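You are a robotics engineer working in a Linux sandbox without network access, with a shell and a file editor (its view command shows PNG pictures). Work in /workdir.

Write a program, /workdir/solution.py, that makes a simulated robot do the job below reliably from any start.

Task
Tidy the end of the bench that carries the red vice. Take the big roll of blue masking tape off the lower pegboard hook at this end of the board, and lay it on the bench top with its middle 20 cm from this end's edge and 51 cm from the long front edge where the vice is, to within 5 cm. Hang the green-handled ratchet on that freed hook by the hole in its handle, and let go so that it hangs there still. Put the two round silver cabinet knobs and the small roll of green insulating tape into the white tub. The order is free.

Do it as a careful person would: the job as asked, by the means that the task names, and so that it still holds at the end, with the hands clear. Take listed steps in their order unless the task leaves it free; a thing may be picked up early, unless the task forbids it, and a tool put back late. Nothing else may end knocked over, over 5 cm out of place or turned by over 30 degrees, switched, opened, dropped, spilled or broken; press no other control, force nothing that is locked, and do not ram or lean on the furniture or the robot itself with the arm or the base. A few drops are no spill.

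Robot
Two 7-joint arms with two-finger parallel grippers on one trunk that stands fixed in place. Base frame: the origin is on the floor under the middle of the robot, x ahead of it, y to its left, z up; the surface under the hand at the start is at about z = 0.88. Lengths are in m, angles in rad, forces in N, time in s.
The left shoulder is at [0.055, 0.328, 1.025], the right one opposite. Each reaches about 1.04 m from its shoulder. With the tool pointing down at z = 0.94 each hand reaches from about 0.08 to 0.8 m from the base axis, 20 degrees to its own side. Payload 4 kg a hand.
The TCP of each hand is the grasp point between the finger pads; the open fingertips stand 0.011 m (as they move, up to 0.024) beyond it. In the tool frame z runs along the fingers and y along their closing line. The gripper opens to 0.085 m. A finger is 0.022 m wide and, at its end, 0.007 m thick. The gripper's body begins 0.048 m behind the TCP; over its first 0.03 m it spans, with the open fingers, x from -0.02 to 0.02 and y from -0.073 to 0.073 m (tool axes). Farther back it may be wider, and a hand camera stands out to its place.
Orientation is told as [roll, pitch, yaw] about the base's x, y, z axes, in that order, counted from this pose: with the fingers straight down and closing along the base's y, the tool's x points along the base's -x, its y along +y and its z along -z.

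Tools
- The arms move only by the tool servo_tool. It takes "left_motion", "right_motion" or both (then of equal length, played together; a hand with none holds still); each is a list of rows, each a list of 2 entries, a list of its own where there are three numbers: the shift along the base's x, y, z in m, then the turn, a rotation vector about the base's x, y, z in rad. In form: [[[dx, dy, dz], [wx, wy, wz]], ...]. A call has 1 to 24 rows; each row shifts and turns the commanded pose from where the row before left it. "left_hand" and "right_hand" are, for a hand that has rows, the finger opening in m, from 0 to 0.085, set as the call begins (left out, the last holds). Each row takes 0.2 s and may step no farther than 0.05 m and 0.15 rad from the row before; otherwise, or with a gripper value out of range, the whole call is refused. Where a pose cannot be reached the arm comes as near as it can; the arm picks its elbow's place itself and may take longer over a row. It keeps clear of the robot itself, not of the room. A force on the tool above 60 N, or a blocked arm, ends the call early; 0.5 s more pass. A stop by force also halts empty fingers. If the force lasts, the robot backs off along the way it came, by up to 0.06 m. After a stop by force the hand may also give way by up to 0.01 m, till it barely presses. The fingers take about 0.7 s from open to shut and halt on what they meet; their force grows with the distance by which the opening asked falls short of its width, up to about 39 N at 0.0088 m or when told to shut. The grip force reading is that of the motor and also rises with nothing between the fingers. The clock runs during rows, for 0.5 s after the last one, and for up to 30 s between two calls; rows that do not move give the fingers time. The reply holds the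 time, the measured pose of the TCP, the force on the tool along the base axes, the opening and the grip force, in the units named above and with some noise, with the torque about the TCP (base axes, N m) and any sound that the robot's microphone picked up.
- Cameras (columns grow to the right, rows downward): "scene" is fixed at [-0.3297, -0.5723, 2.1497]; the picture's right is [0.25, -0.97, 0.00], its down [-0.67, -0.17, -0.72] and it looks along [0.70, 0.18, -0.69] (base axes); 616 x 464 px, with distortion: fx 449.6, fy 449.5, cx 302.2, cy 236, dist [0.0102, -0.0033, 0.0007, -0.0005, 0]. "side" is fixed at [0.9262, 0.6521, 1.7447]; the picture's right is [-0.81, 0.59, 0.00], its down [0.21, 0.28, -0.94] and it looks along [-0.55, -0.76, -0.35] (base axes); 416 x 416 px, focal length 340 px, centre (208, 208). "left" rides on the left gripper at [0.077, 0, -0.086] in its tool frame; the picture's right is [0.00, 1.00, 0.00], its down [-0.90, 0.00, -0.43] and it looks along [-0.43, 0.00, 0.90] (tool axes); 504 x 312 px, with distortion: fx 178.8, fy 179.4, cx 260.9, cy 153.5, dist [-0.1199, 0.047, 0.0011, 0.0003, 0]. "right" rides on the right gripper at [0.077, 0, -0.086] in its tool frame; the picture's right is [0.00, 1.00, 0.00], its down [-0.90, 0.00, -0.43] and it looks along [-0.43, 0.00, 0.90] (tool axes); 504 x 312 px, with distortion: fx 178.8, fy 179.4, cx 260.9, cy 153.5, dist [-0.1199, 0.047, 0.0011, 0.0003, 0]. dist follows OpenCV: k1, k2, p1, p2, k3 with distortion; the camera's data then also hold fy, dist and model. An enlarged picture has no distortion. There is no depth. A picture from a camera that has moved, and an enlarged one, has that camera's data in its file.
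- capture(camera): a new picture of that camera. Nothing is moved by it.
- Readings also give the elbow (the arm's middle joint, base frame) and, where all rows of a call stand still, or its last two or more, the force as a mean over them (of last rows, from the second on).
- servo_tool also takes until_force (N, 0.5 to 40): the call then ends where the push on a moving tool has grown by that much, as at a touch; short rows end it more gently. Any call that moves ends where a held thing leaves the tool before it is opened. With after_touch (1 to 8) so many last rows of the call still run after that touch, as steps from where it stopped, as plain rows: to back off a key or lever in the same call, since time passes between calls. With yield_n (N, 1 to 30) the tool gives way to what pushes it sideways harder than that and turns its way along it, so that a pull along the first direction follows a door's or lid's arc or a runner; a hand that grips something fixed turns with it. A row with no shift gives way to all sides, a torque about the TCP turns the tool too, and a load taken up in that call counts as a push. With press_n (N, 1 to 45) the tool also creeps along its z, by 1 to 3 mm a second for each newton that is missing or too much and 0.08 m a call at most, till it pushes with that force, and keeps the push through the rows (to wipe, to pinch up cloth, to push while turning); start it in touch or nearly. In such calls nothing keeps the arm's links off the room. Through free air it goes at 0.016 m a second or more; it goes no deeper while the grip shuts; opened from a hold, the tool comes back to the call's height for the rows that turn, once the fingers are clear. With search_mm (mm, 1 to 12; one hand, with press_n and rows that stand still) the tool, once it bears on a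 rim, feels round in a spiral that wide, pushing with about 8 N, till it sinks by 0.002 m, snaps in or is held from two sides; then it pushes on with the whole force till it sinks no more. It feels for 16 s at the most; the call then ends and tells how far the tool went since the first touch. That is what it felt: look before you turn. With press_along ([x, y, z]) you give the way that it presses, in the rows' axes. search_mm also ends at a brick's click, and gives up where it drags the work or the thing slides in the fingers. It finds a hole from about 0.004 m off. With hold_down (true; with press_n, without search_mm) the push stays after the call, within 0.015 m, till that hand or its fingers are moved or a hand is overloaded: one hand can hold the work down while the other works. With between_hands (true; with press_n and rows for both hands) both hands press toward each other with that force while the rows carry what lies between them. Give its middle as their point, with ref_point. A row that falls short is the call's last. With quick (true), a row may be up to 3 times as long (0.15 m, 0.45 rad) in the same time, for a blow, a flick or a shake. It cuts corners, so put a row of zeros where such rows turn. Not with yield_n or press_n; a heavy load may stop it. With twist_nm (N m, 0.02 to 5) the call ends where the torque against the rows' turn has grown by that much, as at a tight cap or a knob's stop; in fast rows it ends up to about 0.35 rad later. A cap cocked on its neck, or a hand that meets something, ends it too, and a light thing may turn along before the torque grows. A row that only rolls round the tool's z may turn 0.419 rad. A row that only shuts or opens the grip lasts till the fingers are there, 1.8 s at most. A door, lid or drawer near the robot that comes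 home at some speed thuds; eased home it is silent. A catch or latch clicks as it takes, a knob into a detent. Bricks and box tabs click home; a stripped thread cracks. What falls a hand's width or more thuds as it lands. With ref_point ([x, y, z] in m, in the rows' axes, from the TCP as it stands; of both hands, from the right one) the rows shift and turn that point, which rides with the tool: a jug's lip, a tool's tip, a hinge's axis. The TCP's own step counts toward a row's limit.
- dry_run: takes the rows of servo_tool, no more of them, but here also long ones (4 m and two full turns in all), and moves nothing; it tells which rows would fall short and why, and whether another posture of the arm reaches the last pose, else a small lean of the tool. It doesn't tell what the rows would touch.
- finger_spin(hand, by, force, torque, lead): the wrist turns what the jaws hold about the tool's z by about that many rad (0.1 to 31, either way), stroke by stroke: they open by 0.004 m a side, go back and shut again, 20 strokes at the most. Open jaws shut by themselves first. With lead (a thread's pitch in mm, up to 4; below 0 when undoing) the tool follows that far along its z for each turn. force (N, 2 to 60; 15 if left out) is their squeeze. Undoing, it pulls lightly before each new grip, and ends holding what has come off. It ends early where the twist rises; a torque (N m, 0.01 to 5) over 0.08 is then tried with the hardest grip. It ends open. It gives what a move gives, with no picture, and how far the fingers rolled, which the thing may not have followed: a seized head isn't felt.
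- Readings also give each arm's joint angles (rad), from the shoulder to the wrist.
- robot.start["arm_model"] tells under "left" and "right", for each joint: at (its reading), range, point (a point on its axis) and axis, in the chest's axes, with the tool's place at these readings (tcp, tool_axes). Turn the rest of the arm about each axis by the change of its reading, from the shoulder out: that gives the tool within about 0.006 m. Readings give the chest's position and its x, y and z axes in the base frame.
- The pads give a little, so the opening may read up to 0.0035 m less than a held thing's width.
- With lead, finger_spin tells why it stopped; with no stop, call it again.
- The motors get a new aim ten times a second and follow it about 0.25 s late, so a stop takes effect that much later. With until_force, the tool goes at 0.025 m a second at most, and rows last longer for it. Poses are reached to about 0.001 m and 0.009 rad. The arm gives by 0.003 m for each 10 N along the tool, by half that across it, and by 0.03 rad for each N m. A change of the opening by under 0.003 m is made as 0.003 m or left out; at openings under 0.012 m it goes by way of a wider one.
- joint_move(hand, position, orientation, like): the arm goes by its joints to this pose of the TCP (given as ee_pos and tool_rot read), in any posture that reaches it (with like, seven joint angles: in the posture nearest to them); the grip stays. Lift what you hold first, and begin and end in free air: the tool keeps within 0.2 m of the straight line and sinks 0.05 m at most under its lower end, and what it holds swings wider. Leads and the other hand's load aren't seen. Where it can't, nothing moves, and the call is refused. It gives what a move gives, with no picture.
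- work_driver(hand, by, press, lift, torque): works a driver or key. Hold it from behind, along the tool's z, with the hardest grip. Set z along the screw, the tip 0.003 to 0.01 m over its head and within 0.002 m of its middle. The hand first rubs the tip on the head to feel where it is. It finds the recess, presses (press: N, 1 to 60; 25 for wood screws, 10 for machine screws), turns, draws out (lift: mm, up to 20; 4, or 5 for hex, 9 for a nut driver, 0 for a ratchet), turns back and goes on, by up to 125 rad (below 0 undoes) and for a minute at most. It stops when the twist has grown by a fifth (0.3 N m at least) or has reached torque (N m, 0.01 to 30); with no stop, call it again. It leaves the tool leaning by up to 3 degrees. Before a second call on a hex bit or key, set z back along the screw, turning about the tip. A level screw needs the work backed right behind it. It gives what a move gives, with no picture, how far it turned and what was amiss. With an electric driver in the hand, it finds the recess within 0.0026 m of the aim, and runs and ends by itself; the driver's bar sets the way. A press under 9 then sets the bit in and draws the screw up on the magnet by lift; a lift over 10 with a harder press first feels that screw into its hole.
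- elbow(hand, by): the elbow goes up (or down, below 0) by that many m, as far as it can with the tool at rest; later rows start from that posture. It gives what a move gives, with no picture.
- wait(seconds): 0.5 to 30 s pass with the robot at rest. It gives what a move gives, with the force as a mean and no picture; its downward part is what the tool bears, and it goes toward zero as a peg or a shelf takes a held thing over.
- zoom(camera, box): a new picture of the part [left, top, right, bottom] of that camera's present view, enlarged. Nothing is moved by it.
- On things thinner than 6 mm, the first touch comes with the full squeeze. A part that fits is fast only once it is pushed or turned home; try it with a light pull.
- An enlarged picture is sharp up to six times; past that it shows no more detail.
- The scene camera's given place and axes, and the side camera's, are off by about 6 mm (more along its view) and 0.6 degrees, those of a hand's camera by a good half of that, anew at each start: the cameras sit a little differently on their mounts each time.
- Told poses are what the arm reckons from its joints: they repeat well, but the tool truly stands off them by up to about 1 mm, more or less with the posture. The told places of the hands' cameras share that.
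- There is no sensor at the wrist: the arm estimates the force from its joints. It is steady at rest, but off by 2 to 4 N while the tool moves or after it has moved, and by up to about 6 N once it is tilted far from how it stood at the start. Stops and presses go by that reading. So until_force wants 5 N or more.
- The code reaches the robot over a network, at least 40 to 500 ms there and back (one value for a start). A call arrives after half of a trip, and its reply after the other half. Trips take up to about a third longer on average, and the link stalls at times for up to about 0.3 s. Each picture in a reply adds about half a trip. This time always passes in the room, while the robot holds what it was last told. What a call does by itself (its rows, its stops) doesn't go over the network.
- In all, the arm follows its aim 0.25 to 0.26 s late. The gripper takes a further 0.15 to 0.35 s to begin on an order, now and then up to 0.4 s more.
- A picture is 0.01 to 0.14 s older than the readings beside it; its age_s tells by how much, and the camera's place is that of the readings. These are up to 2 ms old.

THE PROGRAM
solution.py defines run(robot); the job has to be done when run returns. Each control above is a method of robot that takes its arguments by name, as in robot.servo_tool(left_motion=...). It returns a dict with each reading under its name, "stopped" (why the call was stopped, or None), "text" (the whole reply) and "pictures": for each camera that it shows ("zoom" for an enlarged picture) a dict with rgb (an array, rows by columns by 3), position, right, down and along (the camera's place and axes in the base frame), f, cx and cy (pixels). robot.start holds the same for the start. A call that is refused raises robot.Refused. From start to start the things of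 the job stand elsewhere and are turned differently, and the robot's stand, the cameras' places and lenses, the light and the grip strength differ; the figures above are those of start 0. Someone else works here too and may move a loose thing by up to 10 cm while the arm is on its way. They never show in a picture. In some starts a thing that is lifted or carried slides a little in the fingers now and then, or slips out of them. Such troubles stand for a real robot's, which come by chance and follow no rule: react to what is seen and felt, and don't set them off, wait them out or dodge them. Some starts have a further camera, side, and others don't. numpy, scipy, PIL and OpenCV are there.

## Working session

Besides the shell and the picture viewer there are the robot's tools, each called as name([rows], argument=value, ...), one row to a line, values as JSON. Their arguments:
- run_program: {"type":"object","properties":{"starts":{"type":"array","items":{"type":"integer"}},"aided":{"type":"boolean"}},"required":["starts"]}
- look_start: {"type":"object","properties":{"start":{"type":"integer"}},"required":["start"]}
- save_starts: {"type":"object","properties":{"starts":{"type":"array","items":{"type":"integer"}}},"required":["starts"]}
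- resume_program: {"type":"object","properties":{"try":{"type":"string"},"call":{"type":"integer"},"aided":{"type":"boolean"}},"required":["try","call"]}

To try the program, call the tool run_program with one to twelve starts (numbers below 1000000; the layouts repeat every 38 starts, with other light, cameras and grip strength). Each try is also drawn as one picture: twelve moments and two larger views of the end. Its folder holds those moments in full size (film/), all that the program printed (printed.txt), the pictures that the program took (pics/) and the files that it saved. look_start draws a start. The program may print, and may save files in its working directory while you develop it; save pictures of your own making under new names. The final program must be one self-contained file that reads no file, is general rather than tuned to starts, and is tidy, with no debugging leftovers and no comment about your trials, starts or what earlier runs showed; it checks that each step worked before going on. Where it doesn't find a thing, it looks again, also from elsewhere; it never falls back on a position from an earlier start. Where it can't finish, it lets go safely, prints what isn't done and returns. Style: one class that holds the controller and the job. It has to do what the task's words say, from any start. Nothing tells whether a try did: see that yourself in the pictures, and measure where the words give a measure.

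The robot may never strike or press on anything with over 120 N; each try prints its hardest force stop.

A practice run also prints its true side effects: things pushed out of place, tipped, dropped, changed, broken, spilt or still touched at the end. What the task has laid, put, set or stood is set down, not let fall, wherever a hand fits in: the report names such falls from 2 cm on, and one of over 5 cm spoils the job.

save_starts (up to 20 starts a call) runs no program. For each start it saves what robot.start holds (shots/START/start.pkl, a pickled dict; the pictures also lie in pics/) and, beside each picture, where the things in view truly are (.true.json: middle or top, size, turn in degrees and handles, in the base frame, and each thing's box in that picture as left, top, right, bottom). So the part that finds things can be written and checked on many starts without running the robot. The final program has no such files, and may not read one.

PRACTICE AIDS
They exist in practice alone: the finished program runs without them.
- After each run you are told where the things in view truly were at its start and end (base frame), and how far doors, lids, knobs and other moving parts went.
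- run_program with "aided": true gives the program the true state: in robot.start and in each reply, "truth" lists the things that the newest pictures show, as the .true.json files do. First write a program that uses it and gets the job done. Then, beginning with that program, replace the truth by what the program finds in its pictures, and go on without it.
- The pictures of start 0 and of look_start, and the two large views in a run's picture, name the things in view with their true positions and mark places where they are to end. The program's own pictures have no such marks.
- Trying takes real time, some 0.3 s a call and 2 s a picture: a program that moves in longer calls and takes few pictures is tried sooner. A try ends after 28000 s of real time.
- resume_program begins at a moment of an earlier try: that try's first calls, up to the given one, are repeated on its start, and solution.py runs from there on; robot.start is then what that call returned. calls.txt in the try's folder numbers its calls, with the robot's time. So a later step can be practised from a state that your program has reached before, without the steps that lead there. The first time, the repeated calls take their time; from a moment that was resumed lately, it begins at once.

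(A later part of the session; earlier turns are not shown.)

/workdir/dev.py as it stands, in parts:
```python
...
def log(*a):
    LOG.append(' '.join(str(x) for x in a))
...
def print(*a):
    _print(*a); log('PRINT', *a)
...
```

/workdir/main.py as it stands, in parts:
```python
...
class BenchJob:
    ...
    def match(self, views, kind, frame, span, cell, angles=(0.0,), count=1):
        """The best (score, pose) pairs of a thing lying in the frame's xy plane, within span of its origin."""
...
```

```bash
cd /workdir; for s in 1 2 8 15 3 5 7 4; do echo "== $s"; awk '/STEP thread/{f=1} f{print} /STEP end|PRINT/{if(f&&g)exit} /STEP seat/{g=1}' runs/028_start$s/log.txt | grep -v "^STEP" | sed 's/ q \[.*el/ el/' | cut -c1-150 | head -34 | grep -v "SCORES\|SURVEY" | awk '/HANG/{n++; if(n>2) next} {print}' > /tmp/h$s.txt; done; for s in 1 2 ; do echo == $s; cat /tmp/h$s.txt; done
```

```text
== 1
== 2
== 8
== 15
== 3
== 5
== 7
== 4
== 1
  mv t=234.6 (0.4523 -0.5550 1.5674) hlb [-90.0, 85.0, -0.0] err [-0.7  0.2  1. ] w 0.0164 F [0.5, 0.9, -5.6] el 1.42  
  mv t=236.5 (0.3524 -0.5561 1.5669) hlb [-90.0, 85.0, -0.0] err [-0.6 -0.9  0.5] w 0.0164 F [1.2, 0.5, -5.2] el 1.45  
  mv t=238.2 (0.4028 -0.5556 1.5770) hlb [-90.0, 85.0, -0.0] err [-0.2 -0.4  0.6] w 0.0164 F [1.1, 1.2, -4.1] el 1.44  
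TRACE prong view 31 1.96 (0.4023 -0.7253 1.6478) shift [-0.7  0.7  0.8]
  mv t=240.1 (0.3911 -0.5697 1.6274) hlb [-90.0, 85.0, -0.0] err [-0.  -0.8  0.7] w 0.0164 F [-0.1, 1.7, -6.1] el 1.43  
TRACE cap view 32 2.58 (0.3888 -0.6753 1.6722) shift [-2.1  0.9  0.4]
  mv t=242.3 (0.3902 -0.6101 1.6223) hlb [-89.0, 85.0, -1.0] err [-0.6 -0.   0.6] w 0.0164 F [0.0, 0.6, -3.7] el 1.43  
TRACE cap view 33 2.55 (0.3900 -0.7166 1.6667) shift [-0.5 -1.  -0.7]
  mv t=243.9 (0.3895 -0.6125 1.6170) hlb [-89.0, 85.0, -1.0] err [-1.3 -0.4  1.1] w 0.0164 F [0.9, 1.1, -3.7] el 1.44  
  mv t=244.8 (0.3925 -0.6117 1.6149) hlb [-89.0, 85.0, -1.0] err [0.  0.1 0.6] w 0.0164 F [0.3, 0.0, -4.4] el 1.44  
  mv t=246.3 (0.3921 -0.6170 1.6049) hlb [-89.0, 85.0, -1.0] err [-0.4 -0.7  0.6] w 0.0164 F [1.3, 1.2, -3.9] el 1.44  
TRACE cap view 34 2.38 (0.3922 -0.7233 1.6505) shift [ 0.4 -0.2  0.5]
  mv t=248.6 (0.3910 -0.6211 1.5967) hlb [-89.0, 87.0, -1.0] err [-1.5 -1.2  1.2] w 0.0164 F [1.8, -1.8, -3.0] el 1.44  
  mv t=250.0 (0.3912 -0.6214 1.5965) hlb [-89.0, 87.0, -1.0] err [-1.3 -9.2  5.8] w 0.0164 F [-0.8, 0.3, -3.3] el 1.44 stopped in row 4 (right hand): 
  mv t=250.9 (0.3918 -0.6212 1.5961) hlb [-89.0, 87.0, -1.0] err [-0.7 -1.3  0.6] w 0.0164 F [-0.7, -3.9, -1.2] el 1.44  
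CAUGHT True
  mv t=252.9 (0.3914 -0.6298 1.5817) hlb [-89.0, 94.0, -1.0] err [-1.1 -2.9  2.7] w 0.0164 F [-1.2, -4.4, 0.1] el 1.44  
  mv t=254.8 (0.3918 -0.6297 1.5820) hlb [-89.0, 95.0, -1.0] err [-0.7 -2.8  3. ] w 0.036 F [-0.8, 0.3, -2.8] el 1.44  
  mv t=256.8 (0.3918 -0.5358 1.5846) hlb [-88.0, 94.0, -1.0] err [1.2 0.5 0.1] w 0.036 F [0.5, 0.5, -3.8] el 1.44  
  mv t=259.2 (0.3923 -0.6755 1.6701) hlb [-90.0, 94.0, -0.0] err [1.2 0.4 0.2] w 0.0121 F [-1.0, 2.4, -2.6] el 1.43  
  mv t=262.5 (0.3913 -0.7124 1.6343) hlb [-90.0, 94.0, -0.0] err [ 0.2 -0.5  0.5] w 0.0121 F [0.2, 1.1, -0.6] el 1.44  
  mv t=264.9 (0.3923 -0.5256 1.6097) hlb [-90.0, 94.0, -0.0] err [1.2 0.6 0.3] w 0.0121 F [0.5, 1.3, -2.3] el 1.44  
HANG view 35 score 0.15 (0.3881 -0.6696 1.5438) yaw 92.1
HANG view 36 score 0.10 (0.3951 -0.7027 1.5815) yaw 94.9
PRINT Trouble: the ratchet is not seen hanging still.
== 2
  mv t=601.3 (0.4528 -0.5545 1.5673) hlb [-90.0, 85.0, 0.0] err [-0.2  0.7  0.9] w 0.0164 F [1.3, 0.8, -4.3] el 1.42  
  mv t=604.0 (0.3534 -0.5541 1.5671) hlb [-90.0, 85.0, 0.0] err [0.4 1.1 0.7] w 0.0164 F [1.2, 1.1, -3.6] el 1.45  
  mv t=607.3 (0.4030 -0.5547 1.5772) hlb [-90.0, 85.0, 0.0] err [0.  0.5 0.8] w 0.0164 F [1.2, 2.5, -3.1] el 1.44  
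TRACE prong view 84 2.05 (0.4020 -0.7257 1.6484) shift [-1.   0.3  1.4]
  mv t=610.2 (0.3905 -0.5680 1.6280) hlb [-90.0, 85.0, 0.0] err [-0.4  1.3  0.8] w 0.0164 F [1.2, 1.0, -4.5] el 1.43  
TRACE cap view 85 2.60 (0.3874 -0.6744 1.6730) shift [-3.2  0.1  0.5]
  mv t=613.1 (0.3902 -0.6091 1.6222) hlb [-88.0, 85.0, -1.0] err [-0.2  0.7  0.3] w 0.0164 F [2.0, 2.4, -1.3] el 1.44  
TRACE cap view 86 2.46 (0.3905 -0.7158 1.6670) shift [-0.3 -0.3 -0.3]
  mv t=615.6 (0.3905 -0.6115 1.6165) hlb [-88.0, 85.0, -1.0] err [0.1 0.7 0.2] w 0.0164 F [1.6, 2.1, -3.1] el 1.44  
  mv t=616.8 (0.3907 -0.6115 1.6165) hlb [-88.0, 85.0, -1.0] err [0.  1.3 0.4] w 0.0164 F [1.4, 2.0, -3.0] el 1.44  
  mv t=618.7 (0.3905 -0.6162 1.6066) hlb [-88.0, 85.0, -1.0] err [-0.2  1.1  0.5] w 0.0164 F [1.7, 1.9, -3.2] el 1.44  
TRACE cap view 87 2.21 (0.3916 -0.7236 1.6517) shift [ 0.9 -0.7  0.5]
  mv t=621.7 (0.3901 -0.6210 1.5975) hlb [-88.0, 87.0, -1.0] err [-0.6 -0.1  0.2] w 0.0164 F [0.4, -0.9, -2.0] el 1.44  
  mv t=623.4 (0.3899 -0.6207 1.5978) hlb [-88.0, 87.0, -1.0] err [-0.8 -7.4  5.3] w 0.0164 F [-0.7, -1.1, -2.2] el 1.44 stopped in row 3 (right hand):
  mv t=624.6 (0.3911 -0.6215 1.5978) hlb [-88.0, 87.0, -1.0] err [ 0.4 -0.6  0.5] w 0.0164 F [-0.4, -0.3, -2.1] el 1.44  
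CAUGHT True
  mv t=626.8 (0.3910 -0.6296 1.5827) hlb [-88.0, 94.0, -1.0] err [ 0.3 -1.6  1.9] w 0.0164 F [0.0, -1.5, 0.8] el 1.45  
  mv t=628.8 (0.3914 -0.6298 1.5823) hlb [-89.0, 94.0, -1.0] err [ 0.7 -1.8  1.5] w 0.036 F [0.2, 1.9, -0.8] el 1.44  
  mv t=631.4 (0.3892 -0.5372 1.5874) hlb [-89.0, 94.0, -1.0] err [0.9 0.2 0.8] w 0.036 F [0.2, 0.9, -0.8] el 1.44  
  mv t=633.8 (0.3917 -0.6765 1.6712) hlb [-90.0, 94.0, -0.0] err [ 0.8 -0.2  0.8] w 0.012 F [0.7, 2.3, -0.6] el 1.43  
  mv t=638.1 (0.3919 -0.7125 1.6350) hlb [-90.0, 94.0, -0.0] err [ 1.  -0.2  0.6] w 0.0116 F [-0.3, 2.4, -1.6] el 1.44  
  mv t=640.7 (0.3916 -0.5276 1.6107) hlb [-90.0, 94.0, -0.0] err [ 0.7 -1.   0.7] w 0.012 F [0.9, 0.6, -1.2] el 1.44  
HANG view 88 score 0.11 (0.3888 -0.6786 1.5541) yaw 93.5
HANG view 89 score 0.11 (0.3888 -0.6799 1.5556) yaw 93.5
PRINT Trouble: the ratchet is not seen hanging still.
```

View /workdir/runs/028_start1/film.png

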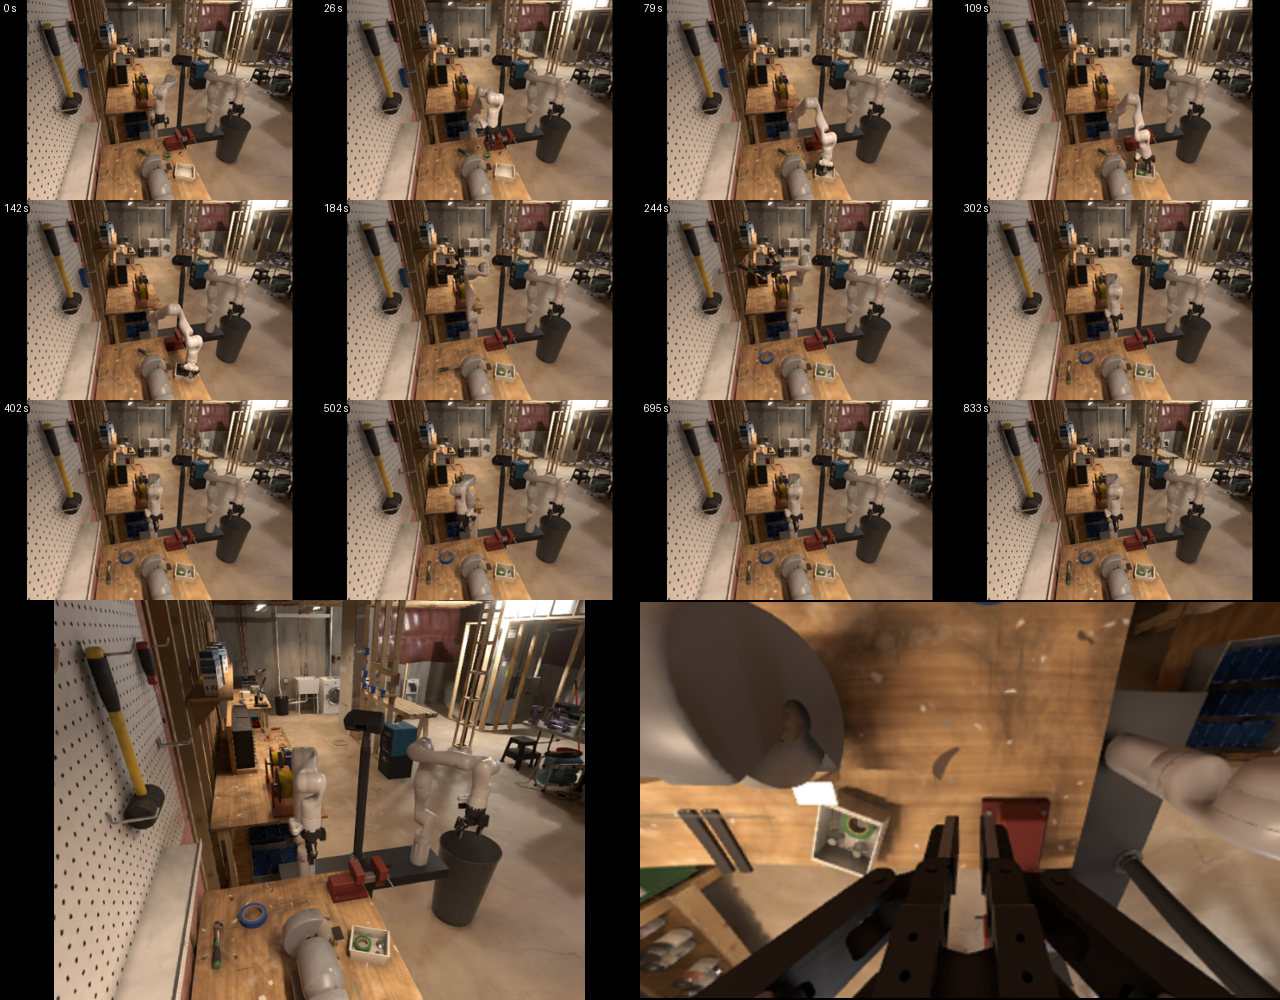

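```bash
cd /workdir && for s in 8 15 3 5 7 4; do echo == $s; tail -n +4 /tmp/h$s.txt | sed 's/ hlb//; s/ el 1.*stopped in/ stop/; s/ el 1\...//; s/  mv t=[0-9.]* //' | grep -v "^(.*w 0.03[56]" | awk 'NR!=2&&NR!=4&&NR!=6&&NR!=7' | head -17| cut -c1-120; done
```

```text
== 8
TRACE prong view 53 1.84 (0.3532 -0.7751 1.6467) shift [ 0.2 -1.1 -0.3]
TRACE cap view 54 2.55 (0.3396 -0.7228 1.6722) shift [-2.4  0.1 -0.1]
TRACE cap view 55 2.52 (0.3436 -0.7618 1.6713) shift [1.  2.3 5.7]
(0.3410 -0.6663 1.6045) [-89.0, 82.0, -0.0] err [0.  0.7 0.4] w 0.0163 F [-0.5, -3.1, 0.0]  
TRACE cap view 56 2.27 (0.3418 -0.7709 1.6502) shift [0.7 1.9 0.5]
(0.3411 -0.6704 1.5963) [-90.0, 84.0, -0.0] err [0.1 0.2 1.1] w 0.0163 F [-1.6, -5.3, 0.2]  
(0.3408 -0.6705 1.5962) [-89.0, 83.0, -0.0] err [-0.2 -7.5  5.7] w 0.0163 F [-1.4, -2.9, -2.1] stop row 4 (right hand):
(0.3413 -0.6710 1.5960) [-89.0, 83.0, -0.0] err [ 0.3 -0.4  0.8] w 0.0163 F [-1.2, -3.2, -2.1]  
CAUGHT True
(0.3419 -0.6773 1.5830) [-89.0, 90.0, -0.0] err [0.9 0.3 4.3] w 0.0163 F [0.1, -2.2, -2.7] stop row 6 (right hand): the
(0.3418 -0.7243 1.6690) [-90.0, 94.0, 0.0] err [-0.3  1.3  0.3] w 0.012 F [0.1, -0.7, -1.1]  
(0.3420 -0.7609 1.6321) [-90.0, 94.0, 0.0] err [-0.1  0.8 -0.5] w 0.012 F [-1.0, -1.6, 0.3]  
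(0.3419 -0.5746 1.6077) [-90.0, 94.0, 0.0] err [-0.2  1.4 -0.5] w 0.012 F [0.0, -3.1, -1.1]  
HANG view 57 score 0.12 (0.3462 -0.7187 1.5419) yaw 100.4
HANG view 58 score 0.12 (0.3462 -0.7187 1.5419) yaw 100.4
PRINT Trouble: the ratchet is not seen hanging still.
== 15
TRACE prong view 42 1.65 (0.5532 -0.7759 1.6472) shift [2.2 0.1 0.2]
TRACE cap view 43 2.56 (0.5243 -0.7294 1.6727) shift [ 0.6  0.7 -0.8]
TRACE cap view 44 2.64 (0.5411 -0.7676 1.6664) shift [-0.6 -0.7 -0.2]
(0.4845 -0.6810 1.6120) [-62.0, 83.0, -12.0] err [ 1.1 -0.4  0.4] w 0.0163 F [2.1, -1.0, -0.7]  
TRACE cap view 45 2.40 (0.5424 -0.7731 1.6505) shift [0.5 0.1 0.3]
(0.4850 -0.6850 1.6036) [-62.0, 84.0, -12.0] err [ 1.8 -0.7  0.8] w 0.0163 F [2.4, -3.5, -0.5]  
(0.4843 -0.6849 1.6039) [-63.0, 85.0, -12.0] err [ 5.6 -7.2  5.4] w 0.0163 F [0.4, -3.4, -0.7] stop row 3 (right hand):
(0.4847 -0.6856 1.6029) [-62.0, 84.0, -12.0] err [ 1.5 -1.3  0.1] w 0.0163 F [2.5, -5.2, 0.8]  
CAUGHT True
(0.4856 -0.6942 1.5884) [-62.0, 91.0, -12.0] err [ 2.6 -2.9  2. ] w 0.0163 F [2.0, -1.8, -1.5] stop row 6 (right hand):
(0.5323 -0.7269 1.6669) [-70.0, 100.0, 0.0] err [-1.1  0.2  0.2] w 0.012 F [0.0, -1.1, 2.0]  
(0.5330 -0.7636 1.6297) [-70.0, 100.0, -0.0] err [-0.4 -0.4 -0.9] w 0.012 F [0.6, -1.2, 1.1]  
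(0.4816 -0.5881 1.5904) [-70.0, 100.0, -0.0] err [-1.2  0.2 -0.2] w 0.012 F [0.8, -2.3, 0.7]  
HANG view 46 score 0.08 (0.5201 -0.7347 1.5598) yaw 88.6
HANG view 47 score 0.08 (0.5200 -0.7354 1.5606) yaw 88.6
PRINT Trouble: the ratchet is not seen hanging still.
== 3
TRACE prong view 42 1.59 (0.4526 -0.7745 1.6476) shift [1.6 1.5 0.6]
TRACE cap view 43 2.31 (0.4327 -0.7234 1.6748) shift [-2.3  2.   4.3]
TRACE cap view 44 2.30 (0.4413 -0.7637 1.6653) shift [-0.6  1.2 -0.4]
(0.4208 -0.6686 1.6081) [-79.0, 82.0, -5.0] err [-0.1  0.3  0.2] w 0.0163 F [-4.7, -3.0, -1.5]  
TRACE cap view 45 1.97 (0.4414 -0.7726 1.6503) shift [ 0.3 -0.7 -0.3]
(0.4212 -0.6723 1.5993) [-80.0, 83.0, -5.0] err [0.3 0.1 0.2] w 0.0163 F [-3.9, -3.5, -2.8]  
(0.4212 -0.6723 1.5983) [-80.0, 83.0, -5.0] err [ 1.9 -7.5  3.8] w 0.0163 F [-5.6, -3.9, -2.0] stop row 4 (right hand):
(0.4213 -0.6714 1.5993) [-79.0, 83.0, -4.0] err [0.4 1.  0.2] w 0.0163 F [-5.6, -3.3, -2.9]  
CAUGHT True
(0.4214 -0.6792 1.5850) [-80.0, 90.0, -5.0] err [0.6 0.1 2.1] w 0.0163 F [-3.7, -5.0, -0.7] stop row 6 (right hand): th
(0.4407 -0.7239 1.6666) [-90.0, 100.0, 0.0] err [-0.7  0.3 -0.4] w 0.0116 F [-4.5, -2.9, 0.3]  
(0.4404 -0.7408 1.6489) [-89.0, 101.0, 1.0] err [-1.  19.4 17.9] w 0.0116 F [-4.8, 0.6, 1.5] stop row 13 (right hand): 
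(0.4410 -0.5784 1.5900) [-90.0, 100.0, -0.0] err [-0.4 -1.9 -1. ] w 0.0116 F [-5.1, -3.1, 0.0]  
HANG view 46 score 0.88 (0.4294 -0.7426 1.5706) yaw 102.4
HANG view 47 score 0.88 (0.4294 -0.7426 1.5706) yaw 102.4
(0.4206 -0.3821 1.1590) [-90.0, -0.0, -0.0] err [ 0.6 -2.1 -1. ] w 0.0116 F [-1.0, 0.2, -2.0]  
(0.4244 -0.4538 1.1742) [57.0, 8.0, 1.0] err [-0.7  0.   0.5] w 0.0116 F [-1.4, 1.1, -0.5]  
== 5
TRACE prong view 73 2.24 (0.4004 -0.7258 1.6465) shift [-0.6  2.2 -0.5]
TRACE cap view 74 2.58 (0.3867 -0.6724 1.6744) shift [-3.9  2.6  4.9]
TRACE cap view 75 2.63 (0.3903 -0.7143 1.6644) shift [ 0.7  1.  -0.9]
(0.3891 -0.6189 1.6061) [-89.0, 82.0, -1.0] err [0.2 0.6 0.6] w 0.0163 F [3.5, 0.0, -0.5]  
TRACE cap view 76 2.47 (0.3899 -0.7238 1.6492) shift [ 0.5  0.1 -0.7]
(0.3892 -0.6222 1.5971) [-89.0, 84.0, -1.0] err [0.3 0.8 0.4] w 0.0163 F [3.7, -1.5, -1.6]  
(0.3886 -0.6218 1.5965) [-89.0, 84.0, -1.0] err [-0.3 -6.4  4.5] w 0.0163 F [3.5, -1.6, -0.4] stop row 4 (right hand): 
(0.3892 -0.6229 1.5964) [-88.0, 84.0, -1.0] err [ 0.3  0.1 -0.3] w 0.0163 F [1.9, -2.6, -0.2]  
CAUGHT True
(0.3893 -0.6308 1.5814) [-88.0, 91.0, -1.0] err [ 0.4 -0.9  1. ] w 0.0163 F [2.4, -4.9, 1.3]  
(0.3900 -0.6757 1.6686) [-90.0, 94.0, -0.0] err [0.7 0.6 0.1] w 0.012 F [4.3, -1.5, 1.0]  
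(0.3897 -0.6919 1.6522) [-89.0, 95.0, 0.0] err [ 0.4 20.5 19.7] w 0.012 F [4.4, 2.4, 4.5] stop row 11 (right hand): the
(0.3891 -0.5285 1.6068) [-90.0, 93.0, -0.0] err [-0.2 -1.8 -1.3] w 0.012 F [2.2, -0.8, 1.9]  
HANG view 77 score 1.01 (0.3883 -0.6912 1.5665) yaw 91.0
HANG view 78 score 1.00 (0.3883 -0.6912 1.5665) yaw 91.0
(0.4197 -0.3816 1.1569) [-90.0, -1.0, -1.0] err [-0.3 -1.6 -3.1] w 0.012 F [2.2, -0.6, 0.5]  
(0.4261 -0.4541 1.1737) [57.0, 8.0, 0.0] err [ 0.4 -0.4 -0.1] w 0.012 F [2.2, 0.9, 0.8]  
== 7
TRACE prong view 104 2.07 (0.4009 -0.7268 1.6472) shift [-2.1 -0.8  0.2]
TRACE cap view 105 2.57 (0.3888 -0.6762 1.6726) shift [-3.2  0.6  2.4]
TRACE cap view 106 2.53 (0.3912 -0.7183 1.6649) shift [ 0.3 -0.8 -0.7]
(0.3882 -0.6173 1.6063) [-88.0, 84.0, -1.0] err [1.3 0.5 1. ] w 0.0165 F [1.3, -1.3, -2.0]  
TRACE cap view 107 2.36 (0.3890 -0.7245 1.6508) shift [-0.   0.2 -0.2]
(0.3885 -0.6204 1.5970) [-88.0, 85.0, -1.0] err [1.6 1.  0.6] w 0.0165 F [0.5, -1.6, -2.2]  
(0.3883 -0.6209 1.5959) [-88.0, 85.0, -1.0] err [ 1.4 -7.2  4.1] w 0.0165 F [0.9, -2.0, -1.7] stop row 4 (right hand): 
(0.3871 -0.6208 1.5970) [-89.0, 86.0, -1.0] err [0.2 0.6 0.6] w 0.0165 F [2.3, -1.2, -2.4]  
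CAUGHT True
(0.3863 -0.6289 1.5816) [-88.0, 93.0, -1.0] err [-0.6 -0.4  1.7] w 0.0165 F [2.4, -4.2, 1.6]  
(0.3896 -0.6765 1.6692) [-90.0, 94.0, -0.0] err [-0.1  0.9 -0. ] w 0.0116 F [2.9, 0.0, -0.2]  
(0.3887 -0.7011 1.6442) [-90.0, 95.0, 1.0] err [-1.  12.3 11. ] w 0.0119 F [1.1, 3.4, 3.3] stop row 13 (right hand): th
(0.3901 -0.5298 1.6073) [-90.0, 93.0, -1.0] err [ 0.4 -2.1 -1.5] w 0.0116 F [2.3, -1.1, 1.4]  
HANG view 108 score 0.99 (0.3877 -0.6843 1.5582) yaw 94.5
HANG view 109 score 0.98 (0.3877 -0.6843 1.5582) yaw 94.5
(0.4215 -0.3824 1.1580) [-90.0, -1.0, -0.0] err [ 1.5 -2.4 -2. ] w 0.0116 F [0.5, 2.9, -1.5]  
(0.4261 -0.4545 1.1737) [57.0, 8.0, -0.0] err [ 0.7 -0.5  0.5] w 0.0116 F [-0.5, 3.1, 0.5]  
== 4
TRACE prong view 89 1.58 (0.4024 -0.7256 1.6480) shift [-0.6  0.4  1. ]
TRACE cap view 90 2.66 (0.3897 -0.6663 1.6885) shift [-2.2  9.  16.2]
left_ee_pos: [0.3734, 0.3355, 1.1293]
left_torque: [0.25, 0.03, 0.08]
left_opening: 0.0851
left_gripper_force: 0.1
left_joint angles: [-1.864, -0.269, -1.442, 1.567, -0.267, 1.607, -2.724]
left_elbow: [0.0838, 0.2139, 1
(0.3896 -0.5918 1.6266) [-89.0, 80.0, -0.0] err [ -0.3 -79.  -26.3] w 0.0164 F [2.0, -3.8, -4.9]  clock: 615.6
left_ee_pos: [0.3734, 0.3355, 1.1293]
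left_tool_rot: [0.0, 0.0, 0.0]
left_contact_force: [0.8, -1.2, 1.3]
left_torque: [0.26, 0.03, 0.08]
left_opening: 0.0851
left_gripper_force: 0.0
left_joint angles: [-1.864, -0.269, -1.442, 1.567, -0.267, 1.609, -2.724]
left_elbow: [0.0838, 0.2139, 1
```

```bash
cd /workdir
cat > lg.py <<'E'
# lg.py run pattern before after [max]  -> compact log context
import sys,re
L=[l.rstrip() for l in open(f'runs/{sys.argv[1]}/log.txt') if re.match(r'  mv|[A-Z]{3}',l)]
b,a=int(sys.argv[3]),int(sys.argv[4]); n=0; last=-1
for i,l in enumerate(L):
    if re.search(sys.argv[2],l):
        for k in range(max(last+1,i-b),min(len(L),i+a+1)):
            x=L[k]; x=re.sub(r' q \[.*?\]','',x).replace('  mv ','').replace(' hlb','').replace('.0,',',').replace('.0]',']').replace('stopped in row','stop').replace('(right hand): ','')
            print(x[:170]); last=k
        print('--'); n+=1
        if len(sys.argv)>5 and n>=int(sys.argv[5]): break
E
python3 lg.py 028_start7 'knob slipped' 5 0 3; python3 lg.py 028_start4 'knob slipped' 5 0 2;python3 lg.py 028_start2 'knob slipped' 5 0 2; python3 lg.py 028_start5 'slipped' 5 0 3;  python3 lg.py 028_start8 'slipped' 5 0 3
```

```text
t=151.6 (0.3838 -0.4060 1.0180) [-64, 0, 0] err [-0.2 -0.9  0. ] w 0.0343 F [0.5, 1.2, -0.6] el 1.44
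SPOT knob view 25 score 0.82 (0.3836 -0.4042 0.8800) yaw -63.8 shift [-0.4  0.9]
t=156.4 (0.3837 -0.4053 0.9175) [-64, -0, 0] err [ 0.1 -1.1 -0.5] w 0.0343 F [0.3, 1.4, 0.6] el 1.43
t=157.8 (0.3837 -0.4050 0.9203) [-64, -0, 0] err [ 0.1 -0.8  2.3] w 0.0224 F [-0.7, 1.7, 5.8] el 1.43
t=158.8 (0.3841 -0.4051 0.9628) [-64, 0, 0] err [  0.5  -0.9 -55.2] w 0.0 F [0.6, 1, 1] el 1.44 stop 3 the held thing left the tool; the commanded pose is now the
PRINT Trouble: the knob slipped from the fingers.
--
t=214.5 (0.3817 -0.4049 1.0187) [-63, -0, 0] err [-2.3  0.   0.7] w 0.034 F [1.7, 1.5, 0.3] el 1.44
SPOT knob view 36 score 0.87 (0.3849 -0.4045 0.8800) yaw -63.5 shift [0.9 0.4]
t=219.3 (0.3827 -0.4048 0.9193) [-63, -0, 0] err [-2.2 -0.3  1.3] w 0.034 F [0.2, 1.5, 2.7] el 1.43
t=220.5 (0.3828 -0.4050 0.9213) [-63, -0, 0] err [-2.1 -0.5  3.3] w 0.0211 F [-1, 2.3, 6.1] el 1.43
t=221.4 (0.3822 -0.4051 0.9589) [-63, -0, 0] err [ -2.7  -0.6 -59.1] w 0.0 F [-1.1, 0.9, 0.3] el 1.44 stop 3 the held thing left the tool; the commanded pose is now the
PRINT Trouble: the knob slipped from the fingers.
--
t=306.5 (0.3982 -0.4321 1.0165) [-63, -14, 0] err [ 0.5  0.4 -0.4] w 0.034 F [-0.5, 2.7, 0.2] el 1.43
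SPOT knob view 51 score 0.73 (0.3836 -0.4042 0.8800) yaw -63.4 shift [-0.4  0.9]
t=311.3 (0.3870 -0.4092 0.9196) [-63, -14, 0] err [ 0.8  0.3 -0.4] w 0.034 F [1, 1.2, 0.8] el 1.42
t=312.5 (0.3873 -0.4095 0.9229) [-63, -14, 0] err [ 1.1 -0.   2.9] w 0.0191 F [-0.4, 1.7, 6.2] el 1.42
t=313.4 (0.3915 -0.4173 0.9525) [-64, -14, 0] err [ -5.8  14.3 -64.4] w 0.0 F [-0.5, 1, 2] el 1.42 stop 3 the held thing left the tool; the commanded pose is now the
PRINT Trouble: the knob slipped from the fingers.
--
t=92.9 (0.2177 -0.2748 1.0173) [-74, 14, -0] err [ 0.6 -0.4  0.4] w 0.0339 F [0, -0.5, -0.1] el 1.43
SPOT knob view 14 score 0.87 (0.2250 -0.3040 0.8800) yaw -75.0 shift [0. 0.]
t=98.3 (0.2230 -0.2995 0.9200) [-74, 14, -0] err [-0.5 -1.2  0. ] w 0.0339 F [0.8, -1.3, -0.1] el 1.44
t=99.8 (0.2235 -0.2987 0.9215) [-75, 14, 0] err [ 0.  -0.4  1.5] w 0.0199 F [-0.9, -1, 3.9] el 1.44
t=100.9 (0.2216 -0.2912 0.9536) [-75, 14, 0] err [  4.5 -16.8 -63.3] w 0.0 F [-0.4, -0.5, -0.4] el 1.44 stop 3 the held thing left the tool; the commanded pose is now the
PRINT Trouble: the knob slipped from the fingers.
--
t=158.1 (0.2158 -0.2766 1.0170) [-69, 14, 0] err [ 1.  -0.3  0.1] w 0.0339 F [0.3, 0.2, 0.4] el 1.43
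SPOT knob view 25 score 0.85 (0.2260 -0.3049 0.8800) yaw -68.6 shift [0. 0.]
t=163.5 (0.2240 -0.2997 0.9200) [-69, 14, -0] err [ 0.2 -0.3  0. ] w 0.0339 F [0.8, -1, 1.1] el 1.44
t=165.1 (0.2242 -0.2992 0.9216) [-69, 14, 0] err [0.4 0.2 1.6] w 0.0199 F [0, -0.1, 3.7] el 1.44
t=166.5 (0.2215 -0.2913 0.9541) [-69, 14, 0] err [  6.7 -15.  -62.8] w 0.0 F [-0.1, -0.5, 0.2] el 1.44 stop 3 the held thing left the tool; the commanded pose is now the
PRINT Trouble: the knob slipped from the fingers.
--
t=100.7 (0.4060 -0.3878 1.0179) [-90, 0, 0] err [ 0.   0.2 -0.1] w 0.0344 F [1.1, 0.4, 0.2] el 1.44
SPOT knob view 14 score 0.87 (0.4060 -0.3890 0.8800) yaw -90.0 shift [ 0. -1.]
t=106.4 (0.4059 -0.3891 0.9183) [-90, 0, 0] err [-0.1 -0.1  0.3] w 0.0344 F [0.2, 0.8, 1] el 1.43
t=108.1 (0.4061 -0.3891 0.9196) [-90, 0, 0] err [ 0.1 -0.1  1.6] w 0.022 F [-0.4, 0.4, 3.6] el 1.43
t=109.6 (0.4063 -0.3886 0.9638) [-90, 0, 0] err [  0.3   0.4 -54.2] w 0.0 F [0.7, 1.2, -0.7] el 1.44 stop 3 the held thing left the tool; the commanded pose is now the
PRINT Trouble: the knob slipped from the fingers.
--
t=205.4 (0.2778 -0.3953 1.0179) [-61, -0, 0] err [-0.2 -0.3 -0.1] w 0.0344 F [0.9, 0.4, 0.9] el 1.44
SPOT knob view 29 score 0.80 (0.2789 -0.3945 0.8800) yaw -61.4 shift [0.9 0.5]
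t=211.2 (0.2790 -0.3948 0.9172) [-61, -0, 0] err [ 0.1 -0.3 -0.8] w 0.0344 F [-0.4, 0.5, 0.4] el 1.45
t=213.1 (0.2791 -0.3949 0.9182) [-61, -0, 0] err [ 0.2 -0.4  0.2] w 0.0232 F [-1.4, 0.4, 2.9] el 1.45
t=214.4 (0.2794 -0.3953 0.9629) [-61, -0, 0] err [  0.5  -0.8 -55.1] w 0.0 F [1, 0.7, 0.4] el 1.44 stop 3 the held thing left the tool; the commanded pose is now the
PRINT Trouble: the knob slipped from the fingers.
--
t=172.4 (0.4593 -0.1743 1.0171) [-2, -14, 0] err [-0.7  0.7  0.2] w 0.0336 F [1.1, 1.7, 0.3] el 1.40
SPOT knob view 25 score 0.62 (0.4303 -0.1751 0.8800) yaw -1.8 shift [ 1. -1.]
t=177.9 (0.4349 -0.1752 0.9193) [-2, -14, 0] err [-1.3  0.1 -0.7] w 0.0336 F [0.2, 1.4, -0.8] el 1.39
t=179.4 (0.4351 -0.1752 0.9195) [-2, -14, 0] err [-1.1  0.1 -0.5] w 0.0216 F [0, 1.1, -0.8] el 1.39
t=181.4 (0.4603 -0.1761 1.0163) [-2, -14, 0] err [-0.6 -0.1 -0.6] w 0.0 F [0.7, 1, 0.1] el 1.40 stop 6 the held thing left the tool; the commanded pose is now the
PRINT Trouble: the knob slipped from the fingers.
--
t=316.5 (0.5321 -0.5201 1.0041) [-152, -17, -0] err [-0.6 -0.5 -0.4] w 0.0396 F [0.7, 0.1, 0.4] el 1.39
SPOT ratchet view 44 score 0.88 (0.5455 -0.5129 0.8800) yaw 28.4 shift [2.7 1.3]
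t=322.8 (0.5609 -0.5045 0.9089) [-151, -17, -0] err [-0.6 -0.2 -0.1] w 0.0396 F [1.2, 0.1, 1.1] el 1.36
t=324.5 (0.5610 -0.5051 0.9092) [-151, -17, -0] err [-0.5 -0.8  0.2] w 0.0161 F [2.2, -1.1, 1.4] el 1.36
t=326.2 (0.5385 -0.5163 0.9907) [-151, -18, 0] err [  3.2   1.7 -13.8] w 0.0 F [1, -0.1, 0.2] el 1.39 stop 6 the held thing left the tool; the commanded pose is now the
PRINT Trouble: the ratchet slipped from the fingers.
--
t=445.8 (0.3484 -0.6602 1.6238) [-90, 110, -0] err [-0.6  0.3 -0.2] w 0.0187 F [3.9, -2.1, -0.4] el 1.45
STEP deliver roll t 445.8
STEP put  t 445.8
t=450.5 (0.3508 -0.5833 1.0040) [-90, 20, 0] err [-1.2 -0.   0.5] w 0.0184 F [1.8, 0.9, -1.9] el 1.44
t=454.1 (0.3514 -0.6081 0.9361) [-90, 20, 0] err [-0.6  9.4 30.6] w 0.0 F [2.3, 2.2, -0.9] el 1.43 stop 3 the held thing left the tool; the commanded pose is now the
PRINT Trouble: the roll slipped from the fingers.
--
t=162.5 (0.3506 -0.5706 0.9067) [-173, 0, -0] err [ 0.9  0.  -0.8] w 0.04 F [-1.6, -1.1, 1.5] el 1.42
t=164.2 (0.3505 -0.5704 0.9068) [-173, 0, -0] err [ 0.8  0.2 -0.7] w 0.0156 F [-1.7, -0.7, 1.6] el 1.42
t=166.2 (0.3500 -0.5702 1.0077) [-173, 0, 0] err [0.3 0.4 0.2] w 0.0156 F [0.8, -1.3, -1.6] el 1.44
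STEP put  t 166.2
t=170.9 (0.4569 -0.6071 1.0076) [-90, 0, -0] err [ 0.9 -0.6  0.1] w 0.0 F [-1, 0.5, 0.8] el 1.40 stop 13 the held thing left the tool; the commanded pose is now th
PRINT Trouble: the ratchet slipped from the fingers.
--
```

```bash
cd /workdir && cat > grasps.py <<'E'
import re,glob,sys
kind=sys.argv[1]
for f in sorted(sum([glob.glob(f'runs/{r}_start*/log.txt') for r in sys.argv[2:]],[])):
    L=[l.rstrip() for l in open(f) if re.match(r'  mv|[A-Z]{3}',l)]
    for i,l in enumerate(L):
        if l.startswith('STEP pick '+kind):
            j=next((k for k in range(i,len(L)) if L[k].startswith('SPOT')),None)
            if j is None or not L[j+1].startswith('  mv'): continue
            e=next(k for k in range(j+1,len(L)) if L[k].startswith(('PRINT','SPOT','TRACE')))
            g=lambda x:(re.search(r' w (\S+)',x).group(1),re.search(r'F \[(.*?)\]',x).group(1).split(', ')[2],re.search(r' (\d\.\d+)\) hlb \[\S+, (\S+),',x).groups())
            mv=[g(x) for x in L[j+1:e] if x.startswith('  mv')]
            print(f[5:16],'z',mv[0][2],'dz %.1f'%(1000*(float(mv[1][2][0])-float(mv[0][2][0]))),'dF %.1f'%(float(mv[1][1])-float(mv[0][1])),'w',[m[0] for m in mv[1:]][:4],L[e][:50] if L[e].startswith('PRINT') else 'ok')
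E
python3 grasps.py knob 024 028; python3 grasps.py ratchet 028; python3 grasps.py tape 028
```

```text
024_start0/ z ('0.9181', '-0.0') dz 0.2 dF -0.1 w ['0.0229', '0.0229', '0.0229'] ok
024_start0/ z ('0.9205', '28.0') dz -0.2 dF -1.2 w ['0.0192', '0.0192', '0.0192'] ok
024_start1/ z ('0.9196', '-14.0') dz 0.2 dF 0.1 w ['0.0216', '0.0216', '0.0216'] ok
024_start1/ z ('0.9180', '-0.0') dz -0.1 dF -0.2 w ['0.0236', '0.0236', '0.0236'] ok
028_start1/ z ('0.9197', '-14.0') dz 0.1 dF -0.5 w ['0.0212', '0.0212', '0.0212'] ok
028_start1/ z ('0.9182', '0.0') dz -0.1 dF -0.2 w ['0.0232', '0.0232', '0.0232'] ok
028_start15 z ('0.9165', '-0.0') dz 1.0 dF 0.0 w ['0.024', '0.024', '0.024'] ok
028_start15 z ('0.9197', '14.0') dz 0.3 dF 0.0 w ['0.0211', '0.0211', '0.0211'] ok
028_start2/ z ('0.9183', '0.0') dz 1.3 dF 2.6 w ['0.022', '0.0'] PRINT Trouble: the knob slipped from the fingers.
028_start2/ z ('0.9189', '0.0') dz -0.2 dF 0.3 w ['0.0228', '0.0228', '0.0228'] ok
028_start2/ z ('0.9172', '-0.0') dz 1.0 dF 2.5 w ['0.0232', '0.0'] PRINT Trouble: the knob slipped from the fingers.
028_start2/ z ('0.9195', '-0.0') dz 0.0 dF 0.0 w ['0.022', '0.022', '0.022'] ok
028_start3/ z ('0.9191', '-14.0') dz 1.0 dF 1.2 w ['0.0207', '0.0207', '0.0204'] ok
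028_start3/ z ('0.9192', '15.0') dz 2.6 dF 5.9 w ['0.019', '0.019', '0.019'] ok
028_start4/ z ('0.9200', '14.0') dz 1.5 dF 4.0 w ['0.0199', '0.0'] PRINT Trouble: the knob slipped from the fingers.
028_start4/ z ('0.9200', '14.0') dz 1.6 dF 2.6 w ['0.0199', '0.0'] PRINT Trouble: the knob slipped from the fingers.
028_start4/ z ('0.9208', '14.0') dz -0.2 dF 0.0 w ['0.0', '0.0339', '0.0339'] PRINT Trouble: the fingers did not shut on the kno
028_start4/ z ('0.9201', '14.0') dz 1.2 dF 2.2 w ['0.0203', '0.0'] PRINT Trouble: the knob slipped from the fingers.
028_start4/ z ('0.9204', '14.0') dz 1.6 dF 3.1 w ['0.0199', '0.0'] PRINT Trouble: the knob slipped from the fingers.
028_start4/ z ('0.9204', '14.0') dz 1.5 dF 4.5 w ['0.0196', '0.0'] PRINT Trouble: the knob slipped from the fingers.
028_start5/ z ('0.9193', '-14.0') dz 0.2 dF 0.0 w ['0.0216', '0.0'] PRINT Trouble: the knob slipped from the fingers.
028_start5/ z ('0.9185', '-0.0') dz -0.3 dF -0.5 w ['0.0223', '0.0223', '0.0223'] ok
028_start5/ z ('0.9189', '15.0') dz -0.2 dF -0.3 w ['0.0221', '0.0221', '0.0221'] ok
028_start7/ z ('0.9175', '-0.0') dz 2.8 dF 5.2 w ['0.0224', '0.0'] PRINT Trouble: the knob slipped from the fingers.
028_start7/ z ('0.9193', '-0.0') dz 2.0 dF 3.4 w ['0.0211', '0.0'] PRINT Trouble: the knob slipped from the fingers.
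028_start7/ z ('0.9169', '-0.0') dz 0.3 dF 0.1 w ['0.0244', '0.0244', '0.0241'] ok
028_start7/ z ('0.9196', '-14.0') dz 3.3 dF 5.4 w ['0.0191', '0.0'] PRINT Trouble: the knob slipped from the fingers.
028_start7/ z ('0.9209', '-14.0') dz 3.3 dF 7.5 w ['0.0185', '0.0'] PRINT Trouble: the knob slipped from the fingers.
028_start7/ z ('0.9201', '-14.0') dz 2.0 dF 2.3 w ['0.0201', '0.0'] PRINT Trouble: the knob slipped from the fingers.
028_start8/ z ('0.9179', '0.0') dz 0.3 dF -0.2 w ['0.0232', '0.0232', '0.0232'] ok
028_start8/ z ('0.9199', '14.0') dz -0.1 dF -0.8 w ['0.0216', '0.0216', '0.0216'] ok
028_start1/ z ('0.9073', '-0.0') dz 0.1 dF 0.6 w ['0.0157', '0.0157', '0.0157', '0.0157'] ok
028_start1/ z ('0.9061', '55.0') dz 0.2 dF 1.3 w ['0.0164', '0.0164', '0.0164', '0.0164'] ok
028_start15 z ('0.9072', '-0.0') dz 0.3 dF 0.0 w ['0.0161', '0.0161', '0.0161', '0.0161'] ok
028_start15 z ('0.9064', '55.0') dz 0.1 dF 0.1 w ['0.0163', '0.0163', '0.0163', '0.0163'] ok
028_start2/ z ('0.9066', '-0.0') dz 0.3 dF 0.1 w ['0.016', '0.016', '0.016', '0.016'] ok
028_start2/ z ('0.9058', '55.0') dz 0.5 dF 0.2 w ['0.0164', '0.0164', '0.0164', '0.0164'] ok
028_start3/ z ('0.9072', '-0.0') dz 0.3 dF -0.8 w ['0.016', '0.016', '0.016', '0.016'] ok
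028_start3/ z ('0.9045', '55.0') dz 0.9 dF 1.3 w ['0.0163', '0.0163', '0.0163', '0.0163'] ok
028_start4/ z ('0.9082', '-0.0') dz 0.7 dF 0.0 w ['0.0157', '0.0157', '0.0157', '0.0157'] ok
028_start4/ z ('0.9065', '55.0') dz 0.8 dF -0.9 w ['0.0164', '0.0164', '0.0164', '0.0164'] ok
028_start4/ z ('0.9055', '55.0') dz 0.8 dF 0.8 w ['0.0164', '0.0164', '0.0164', '0.0164'] ok
028_start5/ z ('0.9089', '-17.0') dz 0.3 dF 0.3 w ['0.0161', '0.0'] PRINT Trouble: the ratchet slipped from the finger
028_start5/ z ('0.9075', '-0.0') dz 1.0 dF 0.4 w ['0.0156', '0.0156', '0.0156', '0.0156'] ok
028_start5/ z ('0.9055', '55.0') dz 0.4 dF 0.0 w ['0.0163', '0.0163', '0.0163', '0.0163'] ok
028_start7/ z ('0.9098', '-17.0') dz 0.0 dF 0.5 w ['0.0155', '0.0155', '0.0155', '0.0155'] ok
028_start7/ z ('0.9051', '55.0') dz 0.3 dF 0.0 w ['0.0165', '0.0165', '0.0165', '0.0165'] ok
028_start8/ z ('0.9067', '0.0') dz 0.1 dF 0.1 w ['0.0156', '0.0156', '0.0'] PRINT Trouble: the ratchet slipped from the finger
028_start8/ z ('0.9082', '-0.0') dz 0.4 dF 0.3 w ['0.0161', '0.0161', '0.0161', '0.0161'] ok
028_start8/ z ('0.9055', '55.0') dz 0.0 dF 0.7 w ['0.0163', '0.0163', '0.0163', '0.0163'] ok
028_start1/ z ('0.9088', '-0.0') dz 0.2 dF 0.3 w ['0.0167', '0.0167', '0.0167'] ok
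028_start15 z ('0.9232', '20.0') dz 0.3 dF 0.0 w ['0.03', '0.03'] PRINT Trouble: the fingers touched something on th
028_start15 z ('0.9103', '20.0') dz 0.2 dF 0.5 w ['0.0173', '0.0173', '0.0173'] ok
028_start2/ z ('0.9098', '-0.0') dz 0.5 dF 0.2 w ['0.0164', '0.0164', '0.0164'] ok
028_start3/ z ('0.9105', '11.0') dz 0.2 dF 0.0 w ['0.0177', '0.0177', '0.0177'] ok
028_start4/ z ('0.9106', '12.0') dz 0.5 dF 1.1 w ['0.0178', '0.0178', '0.0178'] ok
028_start5/ z ('0.9098', '-0.0') dz 0.1 dF -0.1 w ['0.0', '0.03', '0.03'] PRINT Trouble: the fingers did not shut on the tap
028_start5/ z ('0.9101', '0.0') dz 0.3 dF 0.1 w ['0.0168', '0.0168', '0.0168'] ok
028_start7/ z ('0.9092', '0.0') dz 1.4 dF -0.4 w ['0.0', '0.03', '0.03'] PRINT Trouble: the fingers did not shut on the tap
028_start7/ z ('0.9108', '11.0') dz 0.1 dF 0.1 w ['0.0172', '0.0172', '0.0172'] ok
028_start8/ z ('0.9089', '-0.0') dz 0.4 dF 0.0 w ['0.0168', '0.0168', '0.0163'] ok
```

```bash
cd /workdir
grep -v " mv \|^left\|^right\|STEP" runs/028_start2/log.txt | head -48 | cut -c1-230 | sed 's/ 0.8800)/)/g; s/SURVEY corner ([^)]*)/SURVEY/'; for s in 3 7 8; do python3 lg.py 028_start$s 'ratchet is not where' 1 0; done; for s in 5 7 15; do grep -m2 SURVEY runs/028_start$s/log.txt | grep -o "tape([^)]*)"; done
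```

```text
SCORES tub[1.1, 0.75] ratchet[1.06, 0.73] roll[0.0, 0.0] tape[0.89] knob[0.83, 0.75, 0.51]
SURVEY tub(0.4610 -0.2720) yaw -91.4 ratchet(0.4908 -0.5080) yaw 170.1 tape(0.4990 -0.1400) yaw -90.0 knob(0.4060 -0.3880) yaw -90.0 knob(0.2790 -0.3940) yaw -90.0 
SPOT tape view 10 score 0.94 (0.4990 -0.1400) yaw -15.0 shift [0. 0.]
SPOT tub view 11 score 1.14 (0.4650 -0.2721) yaw -90.7 shift [ 4.  -0.1]
SPOT tape view 12 score 0.95 (0.4567 -0.2970 0.8830) yaw -15.7 shift [0. 0.]
SPOT tub view 13 score 1.11 (0.4650 -0.2721) yaw -91.4 shift [ 4.  -0.1]
SPOT knob view 14 score 0.87 (0.4060 -0.3890) yaw -90.0 shift [ 0. -1.]
PRINT Trouble: the knob slipped from the fingers.
SCORES tub[1.07, 0.71] ratchet[1.05, 0.7] roll[0.0, 0.0] tape[] knob[0.85, 0.75, 0.5]
SURVEY tub(0.4610 -0.2720) yaw -91.1 ratchet(0.4898 -0.5078) yaw 170.4 knob(0.4050 -0.3880) yaw 178.6 knob(0.2780 -0.3950) yaw 178.6 tub: ['tape']
SPOT knob view 25 score 0.87 (0.4040 -0.3880) yaw -91.4 shift [-1.  0.]
SPOT tub view 26 score 1.19 (0.4610 -0.2730) yaw -91.1 shift [-0. -1.]
SPOT knob view 27 score 0.76 (0.4528 -0.2318 0.8830) yaw -91.1 shift [ 1. -0.]
SPOT tub view 28 score 1.19 (0.4610 -0.2720) yaw -91.1 shift [0. 0.]
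SPOT knob view 29 score 0.80 (0.2789 -0.3945) yaw -61.4 shift [0.9 0.5]
PRINT Trouble: the knob slipped from the fingers.
SCORES tub[1.06, 0.69] ratchet[1.05, 0.74] roll[0.0, 0.0] tape[] knob[0.77, 0.5, 0.48]
SURVEY tub(0.4611 -0.2720) yaw -91.0 ratchet(0.4908 -0.5080) yaw 170.0 knob(0.2810 -0.3940) yaw 178.9 tub: ['tape', 'knob']
SPOT knob view 40 score 0.80 (0.2819 -0.3935) yaw -61.1 shift [0.9 0.5]
SPOT tub view 41 score 1.03 (0.4731 -0.2712) yaw -91.7 shift [12.   0.8]
PRINT Trouble: the tub is not where it was seen before.
SCORES tub[1.07, 0.69] ratchet[1.04, 0.71] roll[0.0, 0.0] tape[] knob[0.5, 0.47, 0.39]
SURVEY tub(0.4611 -0.2720) yaw -90.9 ratchet(0.4908 -0.5080) yaw 170.8 tub: ['tape', 'knob']
SPOT tub view 52 score 1.03 (0.4721 -0.2722) yaw -90.9 shift [11.  -0.2]
PRINT Trouble: the tub is not where it was seen before.
SCORES tub[1.06, 0.67] ratchet[1.05, 0.7] roll[0.0, 0.0] tape[] knob[0.51, 0.49, 0.46]
SURVEY tub(0.4611 -0.2720) yaw -90.9 ratchet(0.4908 -0.5080) yaw 170.2 tub: ['tape', 'knob']
SPOT tub view 63 score 1.02 (0.4731 -0.2722) yaw -91.6 shift [12.  -0.2]
PRINT Trouble: the tub is not where it was seen before.
SCORES tub[1.06, 0.68] ratchet[1.04, 0.7] roll[0.0, 0.0] tape[] knob[0.5, 0.47, 0.46]
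SURVEY tub(0.4611 -0.2720) yaw -90.8 ratchet(0.4908 -0.5080) yaw 170.2 tub: ['tape', 'knob']
SPOT knob view 74 score 0.83 (0.2590 -0.5150) yaw -90.0 shift [-2.  1.]
SPOT ratchet view 75 score 0.86 (0.4899 -0.5078) yaw 170.2 shift [-1.   0.2]
SPOT ratchet view 76 score 0.90 (0.5060 -0.5830) yaw 89.3 shift [0. 3.]
ROLL (0.2010 -0.6940 0.7130)
SPOT roll view 80 score 0.83 (0.3990 -0.6210) yaw 0.0 shift [-2.  0.]
SPOT ratchet view 81 score 1.11 (0.5050 -0.5880) yaw 91.6 shift [-1. -5.]
TRACE prong view 84 2.05 (0.4020 -0.7257 1.6484) shift [-1.   0.3  1.4]
TRACE cap view 85 2.60 (0.3874 -0.6744 1.6730) shift [-3.2  0.1  0.5]
TRACE cap view 86 2.46 (0.3905 -0.7158 1.6670) shift [-0.3 -0.3 -0.3]
TRACE cap view 87 2.21 (0.3916 -0.7236 1.6517) shift [ 0.9 -0.7  0.5]
CAUGHT True
HANG view 88 score 0.11 (0.3888 -0.6786 1.5541) yaw 93.5
HANG view 89 score 0.11 (0.3888 -0.6799 1.5556) yaw 93.5
HANG view 90 score 0.11 (0.3889 -0.6799 1.5556) yaw 93.5
HANG view 91 score 0.11 (0.3888 -0.6786 1.5541) yaw 93.5
HANG view 92 score 0.11 (0.3889 -0.6799 1.5556) yaw 93.5
HANG view 93 score 0.11 (0.3889 -0.6799 1.5556) yaw 93.5
SPOT ratchet view 28 score 1.04 (0.5188 -0.5000 0.8800) yaw 90.7 shift [-0.2 -6. ]
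PRINT Trouble: the ratchet is not where it was seen before.
--
SPOT ratchet view 90 score 1.10 (0.5049 -0.5940 0.8800) yaw 92.3 shift [-2.1 -9. ]
PRINT Trouble: the ratchet is not where it was seen before.
--
SPOT ratchet view 39 score 1.08 (0.4540 -0.6400 0.8800) yaw 92.3 shift [-2. -7.]
PRINT Trouble: the ratchet is not where it was seen before.
--
tape(0.6090 -0.1490 0.8800)
tape(0.6693 -0.1760 0.8800)
tape(0.6160 -0.2020 0.8800)
tape(0.5881 -0.2901 0.8800)
tape(0.7910 -0.2190 0.8800)
tape(0.7916 -0.2191 0.8800)
```

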